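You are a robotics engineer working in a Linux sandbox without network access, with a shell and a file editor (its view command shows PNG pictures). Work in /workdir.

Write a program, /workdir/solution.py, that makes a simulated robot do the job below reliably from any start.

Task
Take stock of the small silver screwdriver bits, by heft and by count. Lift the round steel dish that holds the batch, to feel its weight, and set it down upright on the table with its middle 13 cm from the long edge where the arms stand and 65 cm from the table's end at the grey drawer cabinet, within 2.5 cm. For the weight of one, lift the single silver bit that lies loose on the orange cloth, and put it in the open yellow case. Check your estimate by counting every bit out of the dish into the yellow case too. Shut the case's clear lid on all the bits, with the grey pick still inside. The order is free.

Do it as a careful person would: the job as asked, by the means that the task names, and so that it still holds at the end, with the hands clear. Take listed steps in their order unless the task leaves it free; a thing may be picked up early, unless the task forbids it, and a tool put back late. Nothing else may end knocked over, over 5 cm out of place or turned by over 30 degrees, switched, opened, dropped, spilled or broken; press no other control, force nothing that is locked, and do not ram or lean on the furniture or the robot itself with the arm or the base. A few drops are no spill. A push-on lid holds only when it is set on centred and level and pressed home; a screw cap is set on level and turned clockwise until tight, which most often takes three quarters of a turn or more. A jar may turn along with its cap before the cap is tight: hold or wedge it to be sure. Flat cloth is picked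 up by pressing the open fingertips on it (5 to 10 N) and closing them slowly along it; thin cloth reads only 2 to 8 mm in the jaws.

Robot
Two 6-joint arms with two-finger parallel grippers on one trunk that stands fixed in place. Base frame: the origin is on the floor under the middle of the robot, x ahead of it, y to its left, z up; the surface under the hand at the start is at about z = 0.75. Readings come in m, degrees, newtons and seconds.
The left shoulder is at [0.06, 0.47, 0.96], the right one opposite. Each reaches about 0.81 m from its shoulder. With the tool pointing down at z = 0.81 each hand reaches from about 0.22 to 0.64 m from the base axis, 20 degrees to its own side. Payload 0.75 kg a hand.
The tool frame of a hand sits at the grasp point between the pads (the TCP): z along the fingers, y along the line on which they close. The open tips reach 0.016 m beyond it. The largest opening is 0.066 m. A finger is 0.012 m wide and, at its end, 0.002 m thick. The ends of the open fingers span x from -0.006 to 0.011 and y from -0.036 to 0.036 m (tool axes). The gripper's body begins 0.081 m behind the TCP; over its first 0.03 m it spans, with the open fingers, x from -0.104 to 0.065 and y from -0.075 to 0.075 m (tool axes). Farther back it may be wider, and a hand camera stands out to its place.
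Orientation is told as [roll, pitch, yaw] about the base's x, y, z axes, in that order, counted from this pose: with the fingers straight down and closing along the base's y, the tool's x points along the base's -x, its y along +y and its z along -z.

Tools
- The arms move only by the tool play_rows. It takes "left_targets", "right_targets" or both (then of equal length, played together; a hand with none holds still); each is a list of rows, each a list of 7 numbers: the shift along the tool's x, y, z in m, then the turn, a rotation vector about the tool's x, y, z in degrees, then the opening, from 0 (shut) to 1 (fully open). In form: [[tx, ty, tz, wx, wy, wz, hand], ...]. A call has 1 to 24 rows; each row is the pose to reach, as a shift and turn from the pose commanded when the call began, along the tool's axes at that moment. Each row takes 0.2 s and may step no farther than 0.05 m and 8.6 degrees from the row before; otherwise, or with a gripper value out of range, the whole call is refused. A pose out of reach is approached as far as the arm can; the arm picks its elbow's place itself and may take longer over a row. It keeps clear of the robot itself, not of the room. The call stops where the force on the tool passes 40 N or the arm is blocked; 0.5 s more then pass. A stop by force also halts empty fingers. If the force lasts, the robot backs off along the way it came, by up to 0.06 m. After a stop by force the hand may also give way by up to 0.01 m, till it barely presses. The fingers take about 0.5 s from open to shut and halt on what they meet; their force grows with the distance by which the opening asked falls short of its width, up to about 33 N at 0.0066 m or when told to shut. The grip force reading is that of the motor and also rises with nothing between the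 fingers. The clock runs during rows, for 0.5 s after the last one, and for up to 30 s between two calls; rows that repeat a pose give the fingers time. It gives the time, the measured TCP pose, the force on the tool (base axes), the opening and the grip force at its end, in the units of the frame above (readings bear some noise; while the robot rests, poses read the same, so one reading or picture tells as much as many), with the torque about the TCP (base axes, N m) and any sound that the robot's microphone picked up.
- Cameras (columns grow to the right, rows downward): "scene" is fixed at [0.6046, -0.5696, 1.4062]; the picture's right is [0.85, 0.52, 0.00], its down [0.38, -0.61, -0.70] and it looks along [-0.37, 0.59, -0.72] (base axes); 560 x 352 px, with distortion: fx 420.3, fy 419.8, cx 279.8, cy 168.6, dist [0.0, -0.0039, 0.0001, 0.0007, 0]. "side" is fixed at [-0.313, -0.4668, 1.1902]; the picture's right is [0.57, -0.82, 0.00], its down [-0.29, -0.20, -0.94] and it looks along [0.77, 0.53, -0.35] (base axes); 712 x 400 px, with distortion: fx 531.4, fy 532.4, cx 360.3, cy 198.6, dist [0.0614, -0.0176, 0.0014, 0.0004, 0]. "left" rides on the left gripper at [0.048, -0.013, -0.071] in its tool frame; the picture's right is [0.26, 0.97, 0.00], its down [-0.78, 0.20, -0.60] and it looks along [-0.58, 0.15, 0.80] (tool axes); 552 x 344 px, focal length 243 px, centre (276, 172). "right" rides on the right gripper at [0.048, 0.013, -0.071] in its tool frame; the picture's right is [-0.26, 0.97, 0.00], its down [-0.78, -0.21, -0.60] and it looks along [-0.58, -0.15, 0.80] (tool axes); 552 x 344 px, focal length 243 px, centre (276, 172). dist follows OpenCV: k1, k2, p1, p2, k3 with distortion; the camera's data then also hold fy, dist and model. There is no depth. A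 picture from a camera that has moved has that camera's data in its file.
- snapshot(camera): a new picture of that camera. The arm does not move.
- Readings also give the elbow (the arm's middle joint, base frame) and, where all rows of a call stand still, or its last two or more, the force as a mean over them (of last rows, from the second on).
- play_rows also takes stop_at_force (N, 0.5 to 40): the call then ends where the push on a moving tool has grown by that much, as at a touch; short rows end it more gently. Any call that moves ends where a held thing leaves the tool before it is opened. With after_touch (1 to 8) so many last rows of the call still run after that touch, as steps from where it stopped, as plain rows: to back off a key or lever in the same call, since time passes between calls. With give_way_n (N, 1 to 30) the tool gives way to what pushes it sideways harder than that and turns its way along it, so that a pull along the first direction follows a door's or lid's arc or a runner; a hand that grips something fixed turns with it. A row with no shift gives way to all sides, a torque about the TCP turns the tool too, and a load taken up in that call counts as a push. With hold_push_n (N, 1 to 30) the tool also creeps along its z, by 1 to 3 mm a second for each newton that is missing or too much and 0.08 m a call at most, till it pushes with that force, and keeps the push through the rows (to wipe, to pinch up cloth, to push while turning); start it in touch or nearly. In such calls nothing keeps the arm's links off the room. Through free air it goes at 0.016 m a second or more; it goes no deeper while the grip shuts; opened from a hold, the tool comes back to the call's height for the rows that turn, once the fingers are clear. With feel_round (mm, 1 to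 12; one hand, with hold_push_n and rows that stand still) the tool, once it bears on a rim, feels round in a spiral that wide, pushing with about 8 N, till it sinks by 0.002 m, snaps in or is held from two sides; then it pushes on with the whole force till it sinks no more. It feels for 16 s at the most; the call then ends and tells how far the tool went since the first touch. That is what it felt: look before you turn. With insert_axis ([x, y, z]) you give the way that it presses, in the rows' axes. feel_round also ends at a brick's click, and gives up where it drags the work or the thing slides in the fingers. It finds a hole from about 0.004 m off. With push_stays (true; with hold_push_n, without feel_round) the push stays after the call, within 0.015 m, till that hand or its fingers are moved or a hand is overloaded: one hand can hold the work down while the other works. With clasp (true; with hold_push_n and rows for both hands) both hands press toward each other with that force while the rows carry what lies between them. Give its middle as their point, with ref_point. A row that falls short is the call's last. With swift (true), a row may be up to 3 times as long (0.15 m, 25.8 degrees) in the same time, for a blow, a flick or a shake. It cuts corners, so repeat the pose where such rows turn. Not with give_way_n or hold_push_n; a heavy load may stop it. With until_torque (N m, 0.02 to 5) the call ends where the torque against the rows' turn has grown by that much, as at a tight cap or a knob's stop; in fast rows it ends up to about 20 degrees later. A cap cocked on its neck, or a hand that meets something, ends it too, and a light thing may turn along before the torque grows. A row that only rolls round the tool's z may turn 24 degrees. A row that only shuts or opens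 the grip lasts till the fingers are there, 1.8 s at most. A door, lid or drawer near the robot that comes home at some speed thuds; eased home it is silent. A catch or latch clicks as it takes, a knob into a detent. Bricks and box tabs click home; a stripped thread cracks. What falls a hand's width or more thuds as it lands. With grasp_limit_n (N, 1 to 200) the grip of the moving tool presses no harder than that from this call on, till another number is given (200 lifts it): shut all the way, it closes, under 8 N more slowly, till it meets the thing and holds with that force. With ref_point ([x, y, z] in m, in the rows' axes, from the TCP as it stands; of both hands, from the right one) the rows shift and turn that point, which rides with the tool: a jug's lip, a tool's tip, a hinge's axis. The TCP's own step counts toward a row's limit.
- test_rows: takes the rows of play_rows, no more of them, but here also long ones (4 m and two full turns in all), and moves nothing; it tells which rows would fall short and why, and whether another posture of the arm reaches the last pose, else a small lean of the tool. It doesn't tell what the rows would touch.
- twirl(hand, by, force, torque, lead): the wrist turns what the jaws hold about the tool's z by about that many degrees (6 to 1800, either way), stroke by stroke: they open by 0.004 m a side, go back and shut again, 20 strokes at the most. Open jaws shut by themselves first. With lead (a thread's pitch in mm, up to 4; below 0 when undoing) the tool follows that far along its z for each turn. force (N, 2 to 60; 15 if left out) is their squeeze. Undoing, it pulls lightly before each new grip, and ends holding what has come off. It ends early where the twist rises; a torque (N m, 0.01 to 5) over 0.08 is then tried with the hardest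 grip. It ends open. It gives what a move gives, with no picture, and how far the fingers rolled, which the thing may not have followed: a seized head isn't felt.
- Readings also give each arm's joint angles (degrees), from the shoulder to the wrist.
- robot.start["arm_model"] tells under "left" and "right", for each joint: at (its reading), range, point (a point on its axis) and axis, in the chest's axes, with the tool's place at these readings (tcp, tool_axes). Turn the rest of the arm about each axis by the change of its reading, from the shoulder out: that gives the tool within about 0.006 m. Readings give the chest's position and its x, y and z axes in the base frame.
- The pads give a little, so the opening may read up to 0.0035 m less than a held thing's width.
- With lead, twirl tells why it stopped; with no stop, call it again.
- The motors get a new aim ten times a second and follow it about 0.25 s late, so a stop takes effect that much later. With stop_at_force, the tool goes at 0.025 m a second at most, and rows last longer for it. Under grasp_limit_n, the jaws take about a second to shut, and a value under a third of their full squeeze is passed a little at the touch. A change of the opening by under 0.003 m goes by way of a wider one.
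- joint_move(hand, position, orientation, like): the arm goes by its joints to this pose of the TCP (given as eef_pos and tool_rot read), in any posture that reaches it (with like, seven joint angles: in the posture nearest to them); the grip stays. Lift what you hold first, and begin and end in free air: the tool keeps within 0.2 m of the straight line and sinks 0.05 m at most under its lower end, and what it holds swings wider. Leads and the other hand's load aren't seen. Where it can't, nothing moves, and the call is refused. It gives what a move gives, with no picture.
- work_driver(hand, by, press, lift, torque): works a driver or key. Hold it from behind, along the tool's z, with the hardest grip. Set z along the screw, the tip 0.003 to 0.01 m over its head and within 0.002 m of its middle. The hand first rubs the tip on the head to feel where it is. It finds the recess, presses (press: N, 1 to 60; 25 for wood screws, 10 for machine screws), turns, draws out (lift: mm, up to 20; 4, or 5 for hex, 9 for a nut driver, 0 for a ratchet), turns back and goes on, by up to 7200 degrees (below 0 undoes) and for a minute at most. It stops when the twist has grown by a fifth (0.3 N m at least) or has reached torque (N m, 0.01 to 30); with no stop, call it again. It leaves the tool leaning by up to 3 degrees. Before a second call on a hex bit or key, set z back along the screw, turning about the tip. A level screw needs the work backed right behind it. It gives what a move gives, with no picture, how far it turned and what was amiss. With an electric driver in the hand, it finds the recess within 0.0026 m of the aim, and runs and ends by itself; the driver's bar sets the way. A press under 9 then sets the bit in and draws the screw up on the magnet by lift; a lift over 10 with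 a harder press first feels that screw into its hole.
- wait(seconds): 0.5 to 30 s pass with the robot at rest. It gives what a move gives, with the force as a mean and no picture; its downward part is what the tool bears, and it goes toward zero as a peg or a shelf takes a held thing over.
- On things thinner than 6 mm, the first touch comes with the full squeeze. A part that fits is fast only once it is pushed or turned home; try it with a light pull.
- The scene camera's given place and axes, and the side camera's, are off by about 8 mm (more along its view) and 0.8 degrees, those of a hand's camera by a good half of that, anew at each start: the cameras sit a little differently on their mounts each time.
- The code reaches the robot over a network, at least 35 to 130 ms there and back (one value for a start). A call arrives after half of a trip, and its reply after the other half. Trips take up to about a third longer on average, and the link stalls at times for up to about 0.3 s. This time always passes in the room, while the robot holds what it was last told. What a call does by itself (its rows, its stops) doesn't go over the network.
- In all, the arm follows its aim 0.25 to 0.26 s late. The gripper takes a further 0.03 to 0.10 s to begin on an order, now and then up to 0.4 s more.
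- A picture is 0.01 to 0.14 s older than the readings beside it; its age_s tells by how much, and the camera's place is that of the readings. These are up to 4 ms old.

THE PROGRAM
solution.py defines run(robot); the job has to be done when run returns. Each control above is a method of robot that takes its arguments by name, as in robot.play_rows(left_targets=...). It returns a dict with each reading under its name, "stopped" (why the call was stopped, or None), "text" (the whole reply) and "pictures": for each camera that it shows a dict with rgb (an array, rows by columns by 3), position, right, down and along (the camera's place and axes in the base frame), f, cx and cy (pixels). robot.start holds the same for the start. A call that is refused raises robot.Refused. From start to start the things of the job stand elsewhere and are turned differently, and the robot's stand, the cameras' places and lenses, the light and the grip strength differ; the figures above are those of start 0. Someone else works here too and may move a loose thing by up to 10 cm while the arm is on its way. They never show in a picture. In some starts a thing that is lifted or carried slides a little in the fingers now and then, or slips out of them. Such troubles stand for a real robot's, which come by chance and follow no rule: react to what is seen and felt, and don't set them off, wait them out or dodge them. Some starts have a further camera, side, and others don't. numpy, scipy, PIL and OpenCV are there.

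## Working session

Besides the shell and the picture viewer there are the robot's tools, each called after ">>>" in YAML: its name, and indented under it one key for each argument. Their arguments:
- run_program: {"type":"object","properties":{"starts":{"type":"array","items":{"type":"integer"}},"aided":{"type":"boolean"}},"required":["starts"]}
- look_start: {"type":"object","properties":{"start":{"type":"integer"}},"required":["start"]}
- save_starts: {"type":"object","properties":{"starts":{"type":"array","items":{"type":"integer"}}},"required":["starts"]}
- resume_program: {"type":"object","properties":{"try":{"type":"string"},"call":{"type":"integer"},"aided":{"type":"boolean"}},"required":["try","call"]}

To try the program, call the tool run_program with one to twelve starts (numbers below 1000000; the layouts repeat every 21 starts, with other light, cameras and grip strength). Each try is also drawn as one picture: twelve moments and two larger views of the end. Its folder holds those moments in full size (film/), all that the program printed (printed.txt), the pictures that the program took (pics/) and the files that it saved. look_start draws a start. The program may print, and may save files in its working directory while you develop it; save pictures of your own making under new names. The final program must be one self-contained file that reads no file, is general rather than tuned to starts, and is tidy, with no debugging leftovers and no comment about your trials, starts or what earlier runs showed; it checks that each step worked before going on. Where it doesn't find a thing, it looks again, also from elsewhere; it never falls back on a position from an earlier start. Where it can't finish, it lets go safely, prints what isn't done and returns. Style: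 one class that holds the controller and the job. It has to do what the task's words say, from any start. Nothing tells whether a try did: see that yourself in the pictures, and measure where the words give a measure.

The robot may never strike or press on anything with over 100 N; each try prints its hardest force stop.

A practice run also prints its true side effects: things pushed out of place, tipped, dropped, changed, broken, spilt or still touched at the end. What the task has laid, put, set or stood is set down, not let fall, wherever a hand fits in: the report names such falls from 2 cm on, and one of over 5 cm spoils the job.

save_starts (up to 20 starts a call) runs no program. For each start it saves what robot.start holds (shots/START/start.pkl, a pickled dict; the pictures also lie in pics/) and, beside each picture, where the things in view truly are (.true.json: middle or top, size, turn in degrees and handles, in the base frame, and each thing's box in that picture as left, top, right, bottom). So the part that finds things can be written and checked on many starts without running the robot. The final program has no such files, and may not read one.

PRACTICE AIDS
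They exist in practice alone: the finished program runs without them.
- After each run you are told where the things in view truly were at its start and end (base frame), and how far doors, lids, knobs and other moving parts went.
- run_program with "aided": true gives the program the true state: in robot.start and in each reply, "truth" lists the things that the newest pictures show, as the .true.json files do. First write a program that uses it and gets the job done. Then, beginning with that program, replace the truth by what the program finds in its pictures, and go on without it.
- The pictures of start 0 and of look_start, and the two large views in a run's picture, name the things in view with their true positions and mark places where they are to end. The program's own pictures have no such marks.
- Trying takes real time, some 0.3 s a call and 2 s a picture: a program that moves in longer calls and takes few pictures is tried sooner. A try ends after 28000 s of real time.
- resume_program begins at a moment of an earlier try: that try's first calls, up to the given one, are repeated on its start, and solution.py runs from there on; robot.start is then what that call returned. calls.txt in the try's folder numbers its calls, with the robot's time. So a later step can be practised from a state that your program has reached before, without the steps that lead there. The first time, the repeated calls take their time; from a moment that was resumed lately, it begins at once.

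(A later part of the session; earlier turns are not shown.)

View /workdir/view/m_scene.png

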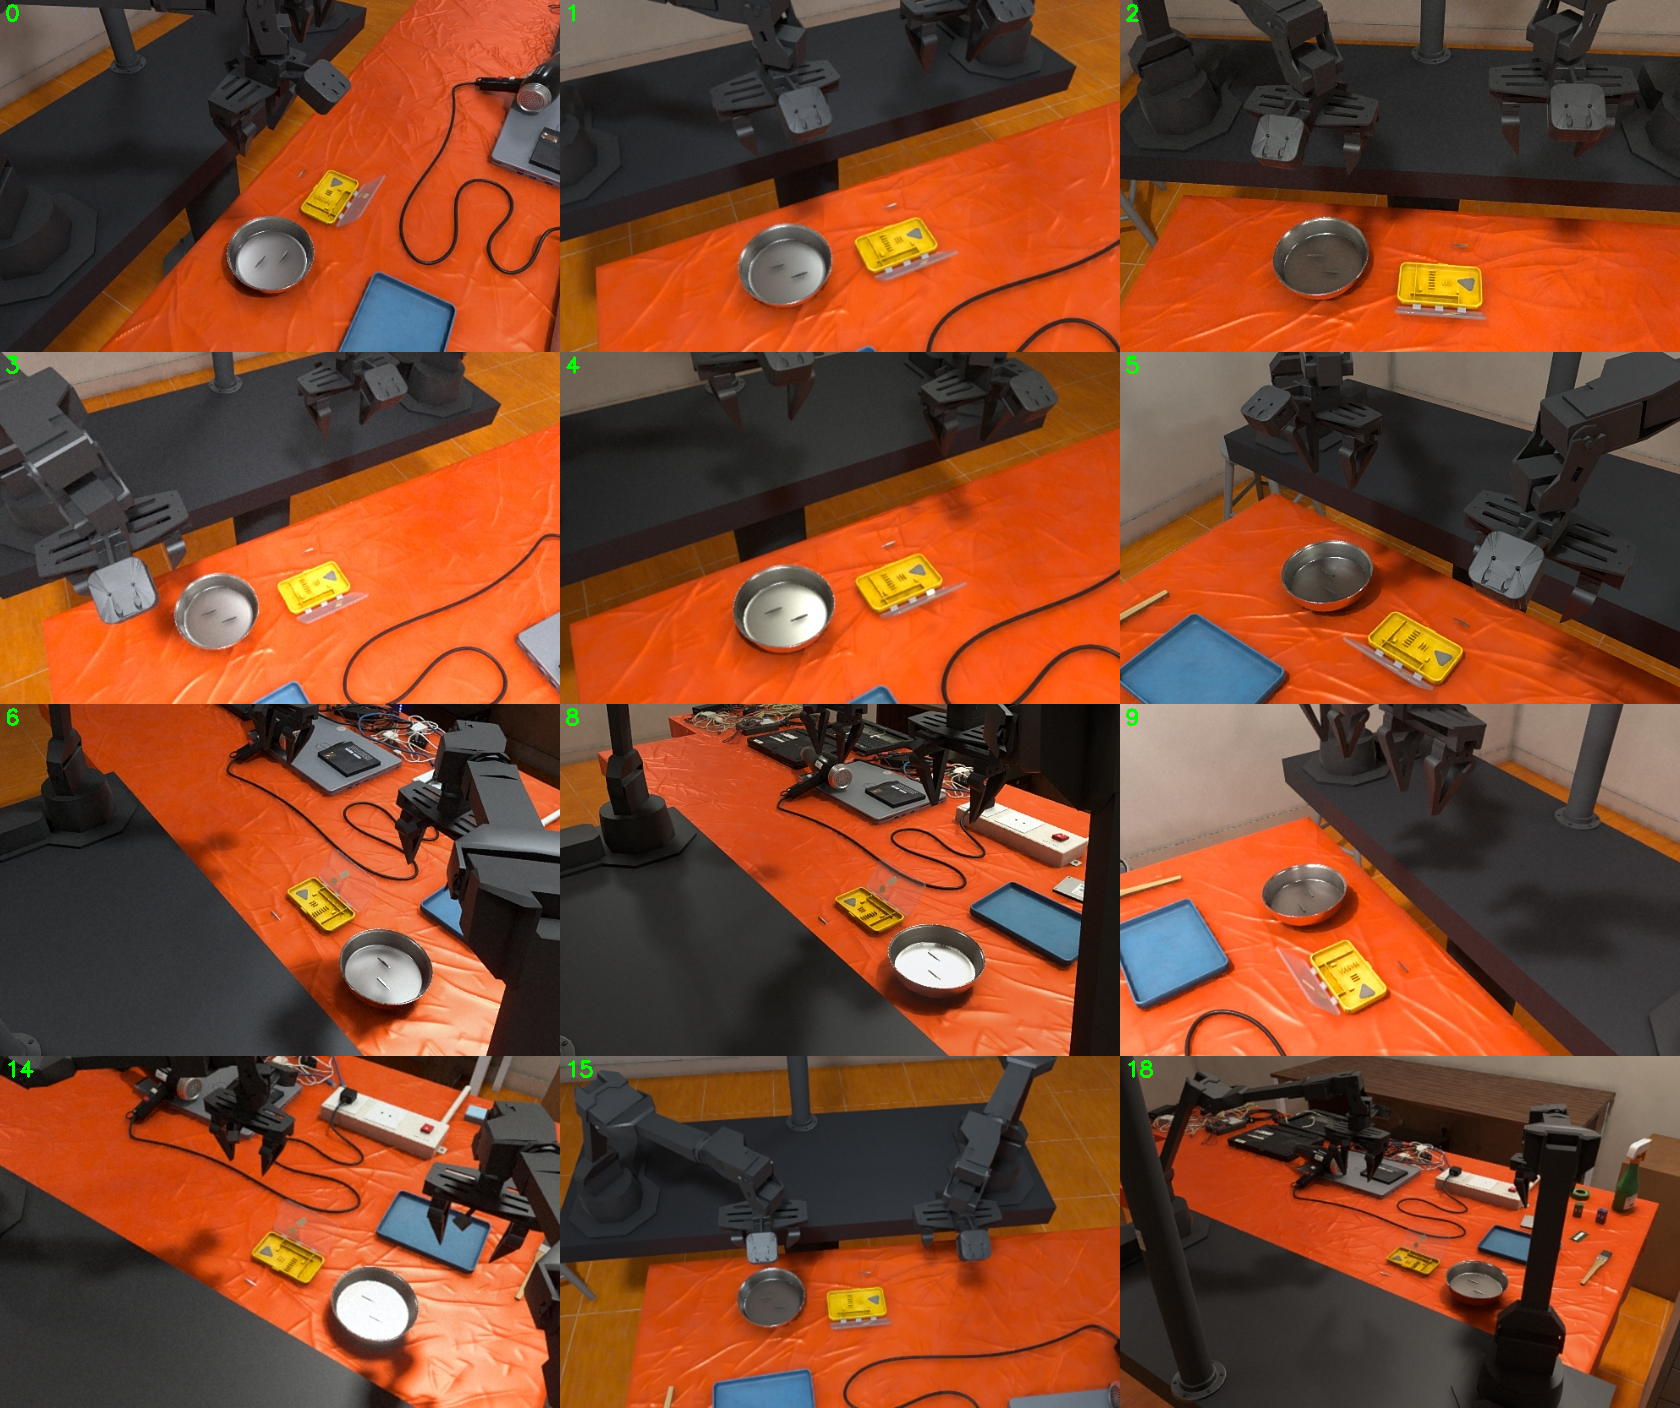

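View /workdir/view/m_right.png

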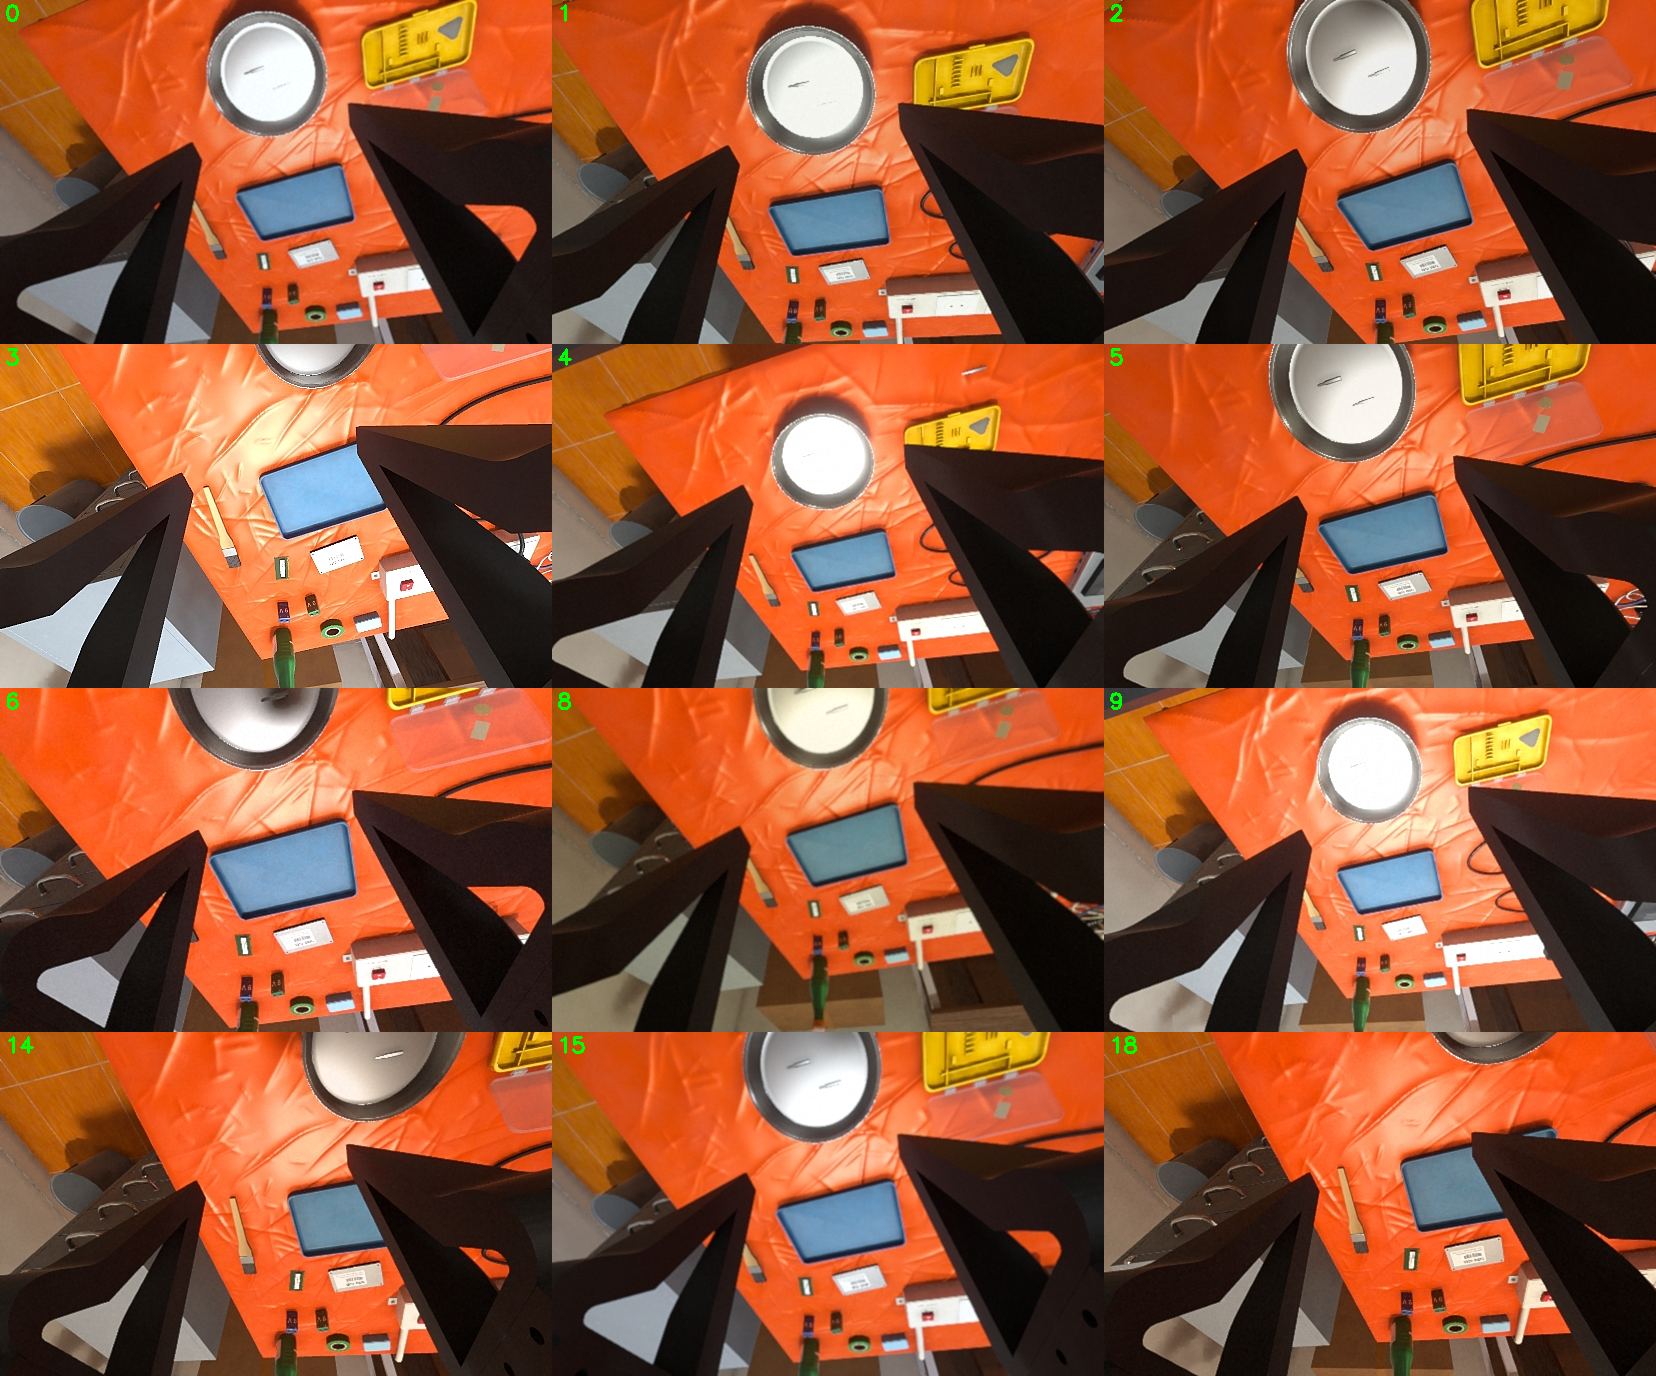

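```bash
cd /workdir; cat > dev/camerr.py <<'E'
import pickle,json,numpy as np,cv2
from scipy.spatial.transform import Rotation as Rot
def proj(c,P):
    R=np.array([c['right'],c['down'],c['along']]);q=(np.atleast_2d(P)-c['position'])@R.T
    x=q[:,0]/q[:,2];y=q[:,1]/q[:,2]
    if 'dist' in c:
        k1,k2,p1,p2,k3=c['dist'];r=x*x+y*y;g=1+k1*r+k2*r*r+k3*r**3
        x,y=x*g+2*p1*x*y+p2*(r+2*x*x),y*g+p1*(r+2*y*y)+2*p2*x*y
    return np.c_[c['cx']+c['f']*x,c['cy']+c.get('fy',c['f'])*y]
for s in list(range(12))+[21,22,23,24]:
    d=pickle.load(open(f'shots/{s}/start.pkl','rb'))
    for cam,c in d['pictures'].items():
        t=json.load(open(f'shots/{s}/pics/000_{cam}.true.json'))
        out=[]
        for x in t['things']:
            if x['name'] in('driver bit','plastic opening pick') and 'box' in x:
                b=x['box'];p=proj(c,x['centre'])[0]
                out.append(np.round(np.array([(b[0]+b[2])/2,(b[1]+b[3])/2])-p,1).tolist())
        print(s,cam,c['rgb'].shape[:2],round(c['f']),round(c['cx']),round(c['cy']),c.get('model'),np.round(c['position'],2),out)
E
python3 dev/camerr.py
```

```text
0 scene (352, 560) 420 280 169 radial [ 0.6  -0.57  1.41] [[4.9, -5.6], [5.3, -6.1], [4.3, -5.0]]
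0 right (344, 552) 243 276 172 None [ 0.31 -0.21  1.1 ] [[3.8, 5.1], [4.3, 6.7], [1.5, -1.4]]
0 left (344, 552) 243 276 172 None [0.24 0.04 1.12] [[13.4, -1.6], [15.9, -4.7], [17.2, -5.5], [12.6, -2.4]]
0 side (400, 712) 531 360 199 radial [-0.31 -0.47  1.19] [[-1.7, -5.7], [-1.5, -5.3], [-0.9, -5.8], [-3.6, -5.7]]
1 scene (352, 560) 450 280 169 radial [ 0.8  -0.21  1.41] [[11.0, -0.1], [11.5, 2.8], [11.1, 2.3], [12.6, -0.2]]
1 right (344, 552) 243 276 172 None [ 0.29 -0.1   1.07] [[3.9, 1.5], [5.5, -0.7], [7.9, 13.5]]
1 left (344, 552) 243 276 172 None [0.28 0.12 1.13] [[-13.1, -1.0], [-14.8, 5.9], [-16.4, 7.0], [-9.4, 0.4]]
1 side (400, 712) 531 360 199 radial [0.57 0.64 1.13] [[-0.4, -1.3], [-0.8, -2.6], [0.8, -1.9]]
2 scene (352, 560) 492 280 169 radial [0.78 0.02 1.42] [[4.0, 3.4], [5.4, 3.9], [6.1, 3.7], [3.9, 3.7]]
2 right (344, 552) 243 276 172 None [ 0.29 -0.11  1.06] [[6.1, 8.5], [5.3, 12.4]]
2 left (344, 552) 243 276 172 None [0.27 0.14 1.1 ] [[-21.1, -13.1]]
2 side (400, 712) 531 360 199 radial [ 1.04 -0.7   1.19] [[0.9, 0.4], [2.0, 0.1], [0.4, 1.5]]
3 scene (352, 560) 421 280 169 radial [ 0.74 -0.29  1.47] [[2.7, -0.1], [4.2, -1.6], [4.6, -2.1], [1.7, -1.6]]
3 right (344, 552) 243 276 172 None [ 0.39 -0.32  1.12] []
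3 left (344, 552) 243 276 172 None [0.24 0.02 1.12] [[-17.1, -17.1], [-26.5, -9.8], [-23.8, -10.4], [-12.5, -13.5]]
3 side (400, 712) 531 360 199 radial [1.21 0.28 1.31] [[-1.0, -2.8], [-1.1, -3.7], [-0.3, -2.8], [0.1, -2.6]]
4 scene (352, 560) 492 280 169 radial [ 0.8  -0.22  1.38] [[-5.5, -0.3], [-4.3, -1.1], [-3.8, -0.4], [-6.8, -2.2]]
4 right (344, 552) 243 276 172 None [ 0.24 -0.05  1.12] [[-2.3, 0.1], [-0.6, 0.3], [-0.2, 0.5], [-0.8, -1.5]]
4 left (344, 552) 243 276 172 None [0.32 0.18 1.06] [[-12.4, 0.3]]
4 side (400, 712) 531 360 199 radial [-0.2  -0.48  1.18] [[-2.3, -8.6], [-4.4, -11.1], [-3.9, -12.0], [-4.9, -7.8]]
5 scene (352, 560) 492 280 169 radial [0.75 0.3  1.35] [[-1.5, 2.2], [-2.6, 2.5], [-2.2, 2.3], [1.3, 3.5]]
5 right (344, 552) 243 276 172 None [ 0.29 -0.1   1.07] [[-7.5, -5.9], [-8.4, -4.7]]
5 left (344, 552) 243 276 172 None [0.32 0.18 1.04] [[5.5, 18.7]]
5 side (400, 712) 531 360 199 radial [ 0.4  -0.67  1.22] [[0.7, 1.2], [1.3, 0.8], [1.5, 1.1], [1.2, 1.1]]
6 scene (352, 560) 492 280 169 radial [-0.08 -0.44  1.45] [[3.0, -2.3], [2.5, -2.0], [2.1, -2.7], [1.3, -1.4]]
6 right (344, 552) 243 276 172 None [ 0.34 -0.14  1.04] [[-5.7, 12.8]]
6 left (344, 552) 243 276 172 None [0.32 0.18 1.08] [[9.1, 23.8]]
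6 side (400, 712) 531 360 199 radial [ 0.93 -0.18  1.08] [[-5.2, -1.5], [-4.8, -2.7], [-5.2, -2.5], [-5.8, -1.5]]
7 scene (352, 560) 492 280 169 radial [ 1.14 -0.22  1.48] [[2.1, -0.1], [1.4, -0.3], [2.0, -1.0]]
7 right (344, 552) 243 276 172 None [ 0.28 -0.11  1.05] [[5.3, -12.1], [4.6, -14.6], [20.1, 1.2]]
7 left (344, 552) 243 276 172 None [0.29 0.11 1.06] [[10.1, 13.8], [-0.7, 6.1]]
7 side (400, 712) 531 360 199 radial [ 0.17 -0.7   1.2 ] [[0.2, -0.5], [0.2, -0.7], [0.7, -0.8], [-0.7, -0.1]]
8 scene (352, 560) 492 280 169 radial [-0.14 -0.49  1.3 ] [[-2.2, -7.7], [-2.0, -8.7], [-2.2, -8.9], [-4.3, -7.6]]
8 right (344, 552) 243 276 172 None [ 0.29 -0.09  1.12] [[-9.8, -22.3], [-13.0, -21.0]]
8 left (344, 552) 243 276 172 None [0.31 0.2  1.1 ] [[8.5, 8.9]]
8 side (400, 712) 531 360 199 radial [ 0.8 -0.4  1.1] [[-5.8, 1.2], [-7.1, 1.5], [-7.3, 1.3], [-6.0, -0.3]]
9 scene (352, 560) 485 280 169 radial [0.56 0.51 1.34] [[0.1, -1.2], [0.6, -1.0], [0.4, -0.3], [3.2, -1.8]]
9 right (344, 552) 243 276 172 None [ 0.22 -0.1   1.14] [[2.5, -5.5], [2.3, -6.4], [4.8, -5.2]]
9 left (344, 552) 243 276 172 None [0.22 0.1  1.15] [[16.3, -18.1], [20.6, -22.8]]
9 side (400, 712) 531 360 199 radial [ 0.51 -0.68  1.08] [[-4.7, -6.0], [-6.1, -8.4], [-5.0, -7.6], [-4.6, -6.4]]
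10 scene (352, 560) 492 280 169 radial [-0.05 -0.33  1.51] [[-0.1, -4.5], [-0.2, -4.5], [0.2, -4.6], [-2.5, -3.5]]
10 right (344, 552) 243 276 172 None [ 0.3  -0.07  1.08] [[4.2, 4.0], [4.9, 5.0]]
10 left (344, 552) 243 276 172 None [0.27 0.15 1.13] [[10.2, 7.9], [4.2, 9.4]]
10 side (400, 712) 531 360 199 radial [ 0.29 -0.68  1.12] [[3.0, -2.2], [1.8, -3.5], [3.0, -4.0], [2.4, -2.5]]
11 scene (352, 560) 492 280 169 radial [-0.07 -0.36  1.47] [[6.2, 2.7], [5.7, 2.3], [6.7, 2.7], [3.9, 3.6]]
11 right (344, 552) 243 276 172 None [ 0.23 -0.07  1.12] [[6.4, 26.1], [13.3, 17.2], [15.1, 18.0], [12.7, 17.1]]
11 left (344, 552) 243 276 172 None [0.27 0.15 1.11] [[2.9, -5.5], [7.7, -7.7]]
11 side (400, 712) 531 360 199 radial [ 0.4  -0.65  1.14] [[-2.6, 0.2], [-1.8, -0.1], [-1.5, -0.4], [-2.3, -0.0]]
21 scene (352, 560) 400 280 169 radial [ 0.68 -0.4   1.47] [[9.3, 1.3], [8.6, 0.6], [10.9, -1.4]]
21 right (344, 552) 243 276 172 None [ 0.34 -0.26  1.12] [[1.9, 1.7], [1.2, 2.9]]
21 left (344, 552) 243 276 172 None [0.31 0.01 1.06] [[13.7, -8.8], [15.7, -1.6]]
21 side (400, 712) 531 360 199 radial [0.59 0.52 1.16] [[5.0, 2.7], [4.4, 2.8], [7.4, 2.1]]
22 scene (352, 560) 466 280 169 radial [ 0.63 -0.54  1.3 ] [[3.4, 0.0], [3.6, 0.1], [3.1, -0.7]]
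22 right (344, 552) 243 276 172 None [ 0.32 -0.18  1.06] [[15.9, 8.6], [18.2, 6.2]]
22 left (344, 552) 243 276 172 None [0.34 0.15 1.06] [[-7.1, 4.1]]
22 side (400, 712) 531 360 199 radial [ 0.99 -0.1   1.1 ] [[0.1, -0.4], [-0.6, -0.5], [-0.8, -0.9], [-0.5, -0.1]]
23 scene (352, 560) 492 280 169 radial [-0.08  0.34  1.5 ] [[-2.3, -1.1], [-2.2, -1.9], [-1.6, -2.6], [-2.2, 0.7]]
23 right (344, 552) 243 276 172 None [ 0.33 -0.17  1.05] [[-1.2, 11.1], [-10.9, 24.7]]
23 left (344, 552) 243 276 172 None [0.28 0.13 1.08] [[-17.5, -12.8]]
23 side (400, 712) 531 360 199 radial [ 0.26 -0.72  1.16] [[-1.8, -4.7], [-2.0, -4.8], [-1.8, -4.8], [-2.0, -4.2]]
24 scene (352, 560) 473 280 169 radial [ 0.86 -0.32  1.33] [[3.8, -6.7], [3.7, -8.0], [4.1, -8.1], [3.6, -7.4]]
24 right (344, 552) 243 276 172 None [ 0.34 -0.25  1.07] [[-15.1, 15.8], [-15.0, 18.2], [-35.4, 21.6]]
24 left (344, 552) 243 276 172 None [0.3  0.02 1.09] [[-13.3, -12.5]]
24 side (400, 712) 531 360 199 radial [ 0.3  -0.8   1.21] [[0.9, 2.2], [2.1, 3.6], [1.5, 4.0], [1.3, 3.0]]
```

View /workdir/view/m_left.png

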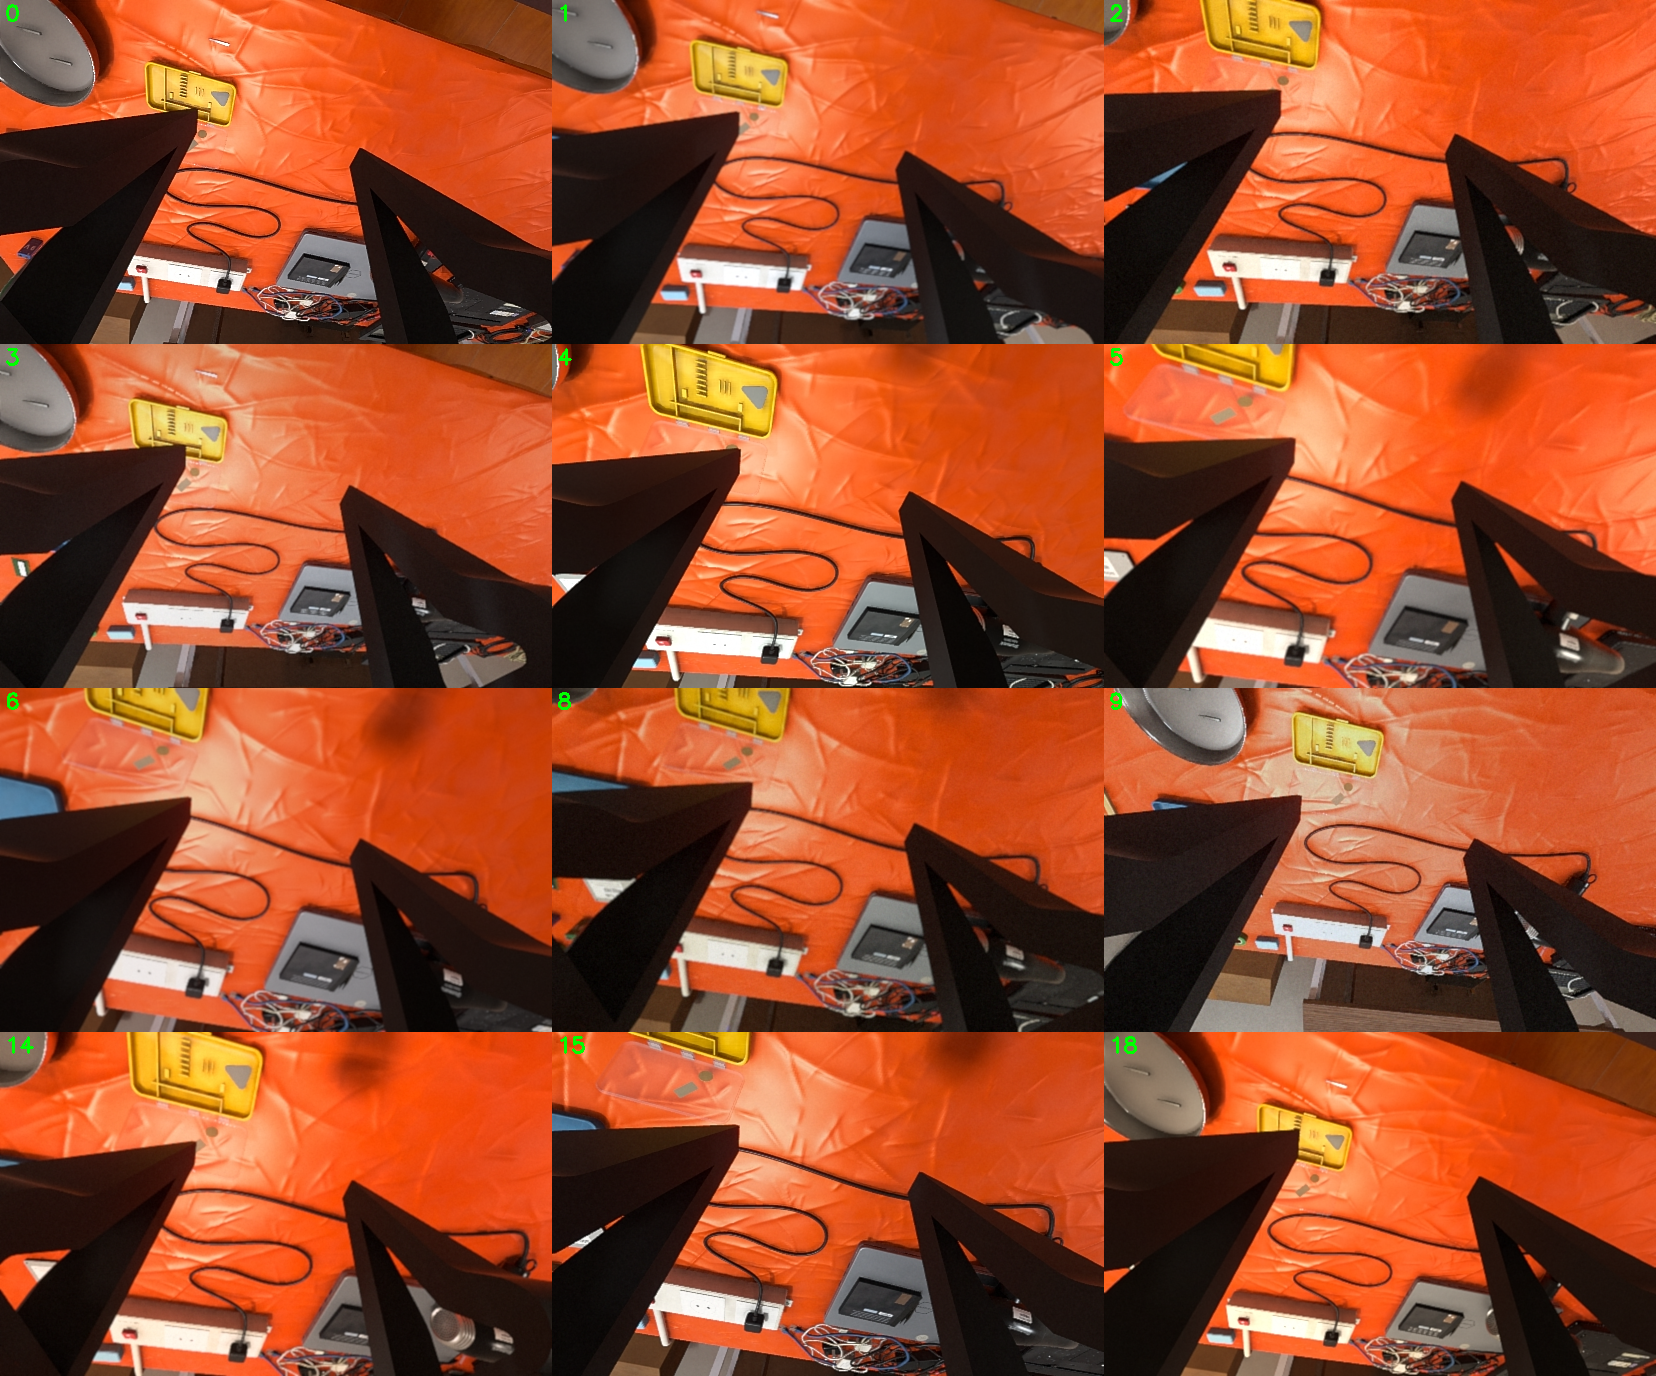

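```bash
cd /workdir; cat > dev/base.py <<'E'
import time, pickle
import numpy as np
from scipy.spatial.transform import Rotation as Rot
R0=np.diag([-1.,1.,-1.])
def rot(r,p,y): return Rot.from_euler('xyz',[r,p,y],degrees=True).as_matrix()@R0
class X:
    def __init__(s,robot):
        s.r=robot; s.last=robot.start; s.log=[]
        s.cmd={h:s.pose(h) for h in('left','right')}; s.open={'left':1.,'right':1.}
        s.rec('start',robot.start)
    def pose(s,h): return np.array(s.last[h+'_eef_pos']),rot(*s.last[h+'_tool_rot'])
    def rec(s,tag,r):
        d=dict(r); d['tag']=tag; d['cmd']={h:(p.copy(),R.copy()) for h,(p,R) in s.cmd.items()}; s.log.append(d)
    def move(s,h,p,R=None,op=None,step=0.03,hold=0,tag='',**kw):
        p0,Ra=s.cmd[h]; R=Ra if R is None else R; p=np.array(p,float)
        op=s.open[h] if op is None else op
        d=Ra.T@(p-p0); w=Rot.from_matrix(Ra.T@R).as_rotvec(degrees=True)
        n=max(1,int(np.ceil(max(np.linalg.norm(d)/step,np.linalg.norm(w)/7))))
        n=min(n,24-hold)
        rows=[[*(d*k/n),*(w*k/n),op] for k in list(range(1,n+1))+[n]*hold]
        t=time.time()
        r=s.r.play_rows(**{h+'_targets':[[float(a) for a in x] for x in rows]},**kw)
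        s.last=r; s.cmd[h]=(p,R); s.open[h]=op; s.rec(tag,r)
        print(tag,h,'t',r['time_s'],'cmd',p.round(4),'err',((np.array(r[h+'_eef_pos'])-p)*1000).round(1),'rot',r[h+'_tool_rot'],'F',r[h+'_wrist_force'],'gap',r[h+'_finger_gap'],r[h+'_gripper_force'],r['stopped'],list(r.get('pictures',{})),'%.1fs'%(time.time()-t))
        return r
    def snap(s,c,tag=''):
        t=time.time(); r=s.r.snapshot(camera=c); s.rec(tag,r); 
        if 'left_eef_pos' not in r:
            s.log[-1].update({k:v for k,v in s.last.items() if k not in r})
        print('snap',c,'%.1fs'%(time.time()-t)); return r
    def save(s): pickle.dump(s.log,open('log.pkl','wb'))
E
cat dev/base.py > solution.py; cat >> solution.py <<'E'
def run(robot):
    x=X(robot)
    print([k for k in robot.start], [a for a in dir(robot) if a[0]!='_'])
    try:
        r=x.move('left',[0.3,0.3,1.0],rot(0,0,0)); print(r['text']); print(list(r))
        r=x.snap('right'); print(r['text']); print(list(r))
        for k,(p,a) in enumerate([([0.36,-0.25,0.95],(0,0,0)),([0.36,-0.25,0.88],(0,0,0)),([0.37,-0.25,0.82],(0,0,0)),
             ([0.37,-0.25,0.88],(0,0,45)),([0.38,-0.25,0.86],(0,0,90)),([0.36,-0.15,0.95],(0,0,45)),
             ([0.36,-0.06,0.88],(0,0,0)),([0.38,-0.06,0.82],(0,0,0)),([0.38,-0.06,0.84],(0,0,45)),([0.39,-0.06,0.84],(0,0,90)),([0.316,-0.03,0.82],(0,0,90)),([0.316,-0.03,0.79],(0,0,90)),
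             ([0.33,-0.1,0.95],(0,0,90)),([0.33,-0.1,0.95],(0,25,0)),([0.30,-0.35,1.0],(0,25,0))]):
            r=x.move('right',p,rot(*a),op=(0.3 if k==11 else 1.0),tag=str(k),hold=1)
            if 'right' not in r.get('pictures',{}): x.snap('right',str(k))
    finally: x.save()
E
```

```text
(no output)
```

>>> run_program:
  starts: [0]
  aided: true

```text
start 0: the program ran to its end; ended at 36 s after 32 calls; force stops 0; side effects: none; picture: runs/003_start0/film.png
truly, at the start (base frame, m): steel parts dish middle [0.38, -0.25, 0.771], turned -90.0 degrees; orange work table top [0.69, 0.372, 0.75], turned -90.0 degrees; driver bit middle [0.316, -0.03, 0.752], turned -90.0 degrees; yellow bit case middle [0.399, -0.06, 0.756], turned -90.0 degrees; driver bit middle [0.396, -0.235, 0.766], turned -90.0 degrees; driver bit middle [0.366, -0.265, 0.766], turned -90.0 degrees; bit case lid middle [0.465, -0.06, 0.786], turned to 125.3 degrees (shut 0.0, open 180.0); plastic opening pick middle [0.393, -0.019, 0.755], turned -90.0 degrees; blue parts tray middle [0.62, -0.27, 0.759], turned -87.0 degrees
truly, at the end (base frame, m): steel parts dish middle [0.38, -0.25, 0.771], turned -90.0 degrees; orange work table top [0.69, 0.372, 0.75], turned -90.0 degrees; driver bit middle [0.316, -0.03, 0.752], turned -90.0 degrees; yellow bit case middle [0.399, -0.06, 0.756], turned -90.0 degrees; driver bit middle [0.396, -0.235, 0.766], turned -90.0 degrees; driver bit middle [0.366, -0.265, 0.766], turned -90.0 degrees; bit case lid middle [0.465, -0.06, 0.786], turned to 125.3 degrees (shut 0.0, open 180.0); plastic opening pick middle [0.393, -0.019, 0.755], turned -90.0 degrees; blue parts tray middle [0.62, -0.27, 0.759],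 turned -87.0 degrees; dusting brush middle [0.644, -0.47, 0.754], turned -6.0 degrees; hair dryer cord middle [0.626, 0.108, 0.756]
truly, parts that move: bit case lid turns from 0 (shut) to 180 (open) degrees: 125.3 at the start, 125.3 to 125.3 on the way, 125.3 at the end
right_eef_pos', 'right_tool_rot', 'right_wrist_force', 'right_wrist_torque', 'right_finger_gap', 'right_gripper_force', 'right_joint angles', 'right_elbow', "left joints allow a turn about the tool's z of", 'chest position', 'chest axes', 'truth', 'pictures']
snap right 1.4s
taken
['stopped', 'text', 'taken', 'truth', 'pictures']
0 right t 4.2 cmd [ 0.36 -0.25  0.95] err [0.1 1.8 6.5] rot [0.4, -0.6, 0.0] F [0.3, 2.2, 6.3] gap 0.066 0.1 None [] 1.4s
snap right 1.2s
1 right t 5.8 cmd [ 0.36 -0.25  0.88] err [1.5 2.2 6.3] rot [0.5, -0.6, 0.1] F [0.5, 1.9, 6.2] gap 0.066 0.2 None [] 1.3s
snap right 2.0s
2 right t 7.3 cmd [ 0.37 -0.25  0.82] err [1.8 3.2 6. ] rot [0.4, -0.5, 0.0] F [0.5, 0.8, 5.6] gap 0.066 0.0 None [] 1.4s
snap right 1.2s
3 right t 9.8 cmd [ 0.37 -0.25  0.88] err [-2.6 -1.9 -9.4] rot [0.2, 1.6, 44.7] F [0.1, 0.5, -9.2] gap 0.066 0.1 None [] 2.5s
snap right 1.2s
4 right t 12.2 cmd [ 0.38 -0.25  0.86] err [-1.6  0.1  3. ] rot [-0.1, -0.2, 89.9] F [-8.7, -6.3, 2.3] gap 0.066 0.1 None [] 2.1s
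snap right 2.0s
5 right t 14.5 cmd [ 0.36 -0.15  0.95] err [ 1.  -2.3  2.7] rot [-0.1, -0.2, 45.1] F [-9.9, -11.9, -2.9] gap 0.066 0.0 None [] 2.0s
snap right 1.2s
6 right t 16.9 cmd [ 0.36 -0.06  0.88] err [-0.2 -2.2  1.7] rot [-0.1, -0.3, 0.1] F [-9.8, -14.7, -1.1] gap 0.066 0.2 None [] 2.0s
snap right 1.1s
7 right t 18.5 cmd [ 0.38 -0.06  0.82] err [-1.4 -1.3  1.8] rot [-0.4, 0.0, 0.0] F [-10.5, -13.4, 2.5] gap 0.066 0.1 None [] 1.3s
snap right 2.0s
8 right t 20.9 cmd [ 0.38 -0.06  0.84] err [ -1.8  -2.7 -12.2] rot [-0.5, 1.3, 44.5] F [-3.7, -6.0, -5.7] gap 0.066 0.1 None [] 2.1s
snap right 1.4s
9 right t 23.3 cmd [ 0.39 -0.06  0.84] err [-1.2 -0.8 -1.5] rot [0.0, 0.4, 90.1] F [-6.8, -7.8, 1.2] gap 0.066 0.0 None [] 1.9s
snap right 1.2s
10 right t 24.9 cmd [ 0.316 -0.03   0.82 ] err [  1.1  -4.3 -15.1] rot [0.5, 1.6, 90.1] F [11.7, 17.4, -4.2] gap 0.066 0.1 None [] 1.4s
snap right 1.8s
11 right t 26.6 cmd [ 0.316 -0.03   0.79 ] err [3.9 1.  6.7] rot [-0.8, -0.3, 90.0] F [2.4, 2.4, 5.3] gap 0.0198 0.1 None [] 1.5s
snap right 1.2s
12 right t 28.8 cmd [ 0.33 -0.1   0.95] err [  0.2   0.4 -13.1] rot [0.7, 1.4, 90.1] F [6.3, 10.2, -4.5] gap 0.066 0.1 None [] 1.8s
snap right 1.1s
13 right t 32.5 cmd [ 0.33 -0.1   0.95] err [1.  0.8 3.7] rot [0.4, 24.3, 0.4] F [-6.1, -5.2, 0.1] gap 0.066 0.1 None [] 3.4s
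snap right 1.8s
14 right t 35.3 cmd [ 0.3  -0.35  1.  ] err [ 2.5  2.2 -3.7] rot [0.3, 25.7, 0.1] F [12.7, 5.7, 0.0] gap 0.066 0.0 None [] 2.4s
snap right 1.2s
```

```bash
cd /workdir; ls runs/003_start0 runs/003_start0/pics | head -30; head -c 2500 runs/003_start0/printed.txt; head -5 runs/003_start0/calls.txt
cat > dev/sheet.py <<'E'
import sys,glob,cv2,numpy as np,os
# usage: sheet.py out ncols scale files...
out,n,sc=sys.argv[1],int(sys.argv[2]),float(sys.argv[3])
ims=[]
for f in sys.argv[4:]:
    im=cv2.imread(f); im=cv2.resize(im,None,fx=sc,fy=sc,interpolation=cv2.INTER_AREA if sc<1 else cv2.INTER_CUBIC)
    cv2.putText(im,os.path.basename(f)[:-4],(3,14),0,0.5,(0,255,0),1); ims.append(im)
h=max(i.shape[0] for i in ims);w=max(i.shape[1] for i in ims)
M=np.zeros((h*((len(ims)+n-1)//n),w*n,3),np.uint8)
for k,i in enumerate(ims): M[k//n*h:k//n*h+i.shape[0],k%n*w:k%n*w+i.shape[1]]=i
cv2.imwrite(out,M)
E
python3 dev/sheet.py view/a.png 3 1 $(ls runs/003_start0/pics/*right.png | tail -15)
```

```text
runs/003_start0:
calls.txt
film
film.png
log.pkl
pics
printed.txt
solution.py

runs/003_start0/pics:
000_left.json
000_left.png
000_right.json
000_right.png
000_scene.json
000_scene.png
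000_side.json
000_side.png
002_right.json
002_right.png
004_right.json
004_right.png
007_right.json
007_right.png
009_right.json
009_right.png
011_right.json
011_right.png
014_right.json
014_right.png
['stopped', 'text', 'time_s', 'left_eef_pos', 'left_tool_rot', 'left_wrist_force', 'left_wrist_torque', 'left_finger_gap', 'left_gripper_force', 'left_joint angles', 'left_elbow', 'right_eef_pos', 'right_tool_rot', 'right_wrist_force', 'right_wrist_torque', 'right_finger_gap', 'right_gripper_force', 'right_joint angles', 'right_elbow', 'chest position', 'chest axes', 'truth', 'pictures', 'arm_model'] ['Refused', 'start']
 left t 2.6 cmd [0.3 0.3 1. ] err [ 0.5 -1.  -3.3] rot [0.3, 0.7, 0.1] F [10.5, -9.1, 2.7] gap 0.066 0.1 None [] 4.7s
time_s: 2.6
left_eef_pos: [0.3005, 0.299, 0.9967]
left_tool_rot: [0.3, 0.7, 0.1]
left_wrist_force: [10.5, -9.1, 2.7]
left_wrist_torque: [0.34, 0.34, 0.02]
left_finger_gap: 0.066
left_gripper_force: 0.1
left_joint angles: [35.3, -10.2, 0.0, 113.5, 0.2, 77.4, 35.3]
left_elbow: [0.0639, 0.4672, 1.2659]
right_eef_pos: [0.353, -0.2241, 1.0288]
right_tool_rot: [-0.4, 0.5, -0.1]
right_wrist_force: [1.5, -0.2, -0.5]
right_wrist_torque: [0.19, -0.09, 0.0]
right_finger_gap: 0.066
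right_gripper_force: 0.1
right_joint angles: [40.0, 5.0, 0.0, 89.8, 0.1, 85.8, 40.0]
right_elbow: [0.1261, -0.4152, 1.2541]
left joints allow a turn about the tool's z of: [210.0, -140.0]
chest position: [0.0, -0.0001, 0.9599]
chest axes: [[1.0, 0.0, 0.0], [0.0, 1.0, 0.0], [0.0, 0.0, 1.0]]
['stopped', 'text', 'time_s', 'left_eef_pos', 'left_tool_rot', 'left_wrist_force', 'left_wrist_torque', 'left_finger_gap', 'left_gripper_force', 'left_joint angles', 'left_elbow', 'right_eef_pos', 'right_tool_rot', 'right_wrist_force', 'right_wrist_torque', 'right_finger_gap', 'right_gripper_force', 'right_joint angles', 'right_elbow', "left joints allow a turn about the tool's z of", 'chest position', 'chest axes', 'truth', 'pictures']
snap right 1.4s
taken
['stopped', 'text', 'taken', 'truth', 'pictures']
0 right t 4.2 cmd [ 0.36 -0.25  0.95] err [0.1 1.8 6.5] rot [0.4, -0.6, 0.0] F [0.3, 2.2, 6.3] gap 0.066 0.1 None [] 1.4s
snap right 1.2s
1 right t 5.8 cmd [ 0.36 -0.25  0.88] err [1.5 2.2 6.3] rot [0.5, -0.6, 0.1] F [0.5, 1.9, 6.2] gap 0.066 0.2 None [] 1.3s
snap right 2.0s
2 right t 7.3 cmd [ 0.37 -0.25  0.82] err [1.8 3.2 6. ] rot [0.4, -0.5, 0.0] F [0.5, 0.8, 5.6] gap 0.066 0.0 None [] 1.4s
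snap right 1.2s
3 right t 9.8 cmd [ 0.37 -0.25  0.88] err [-2.6 -1.9 -9.4] rot [0.2, 1.6, 44.7] F [0.1, 0.5, -9.2] gap 0.066 0.1 None [] 2.5s
snap right 1.2s
4 right t 12.2 cmd [ 0.38 -0.25  0.86] err [-1.6  0.1  3. ] rot [-0.1, -0.2, 89.9] F [-8.7, -6.3, 2.3] gap 0.066 0.1 None 1 2.6 s play_rows
2 2.7 s snapshot
3 4.2 s play_rows
4 4.3 s snapshot
5 5.8 s play_rows
```

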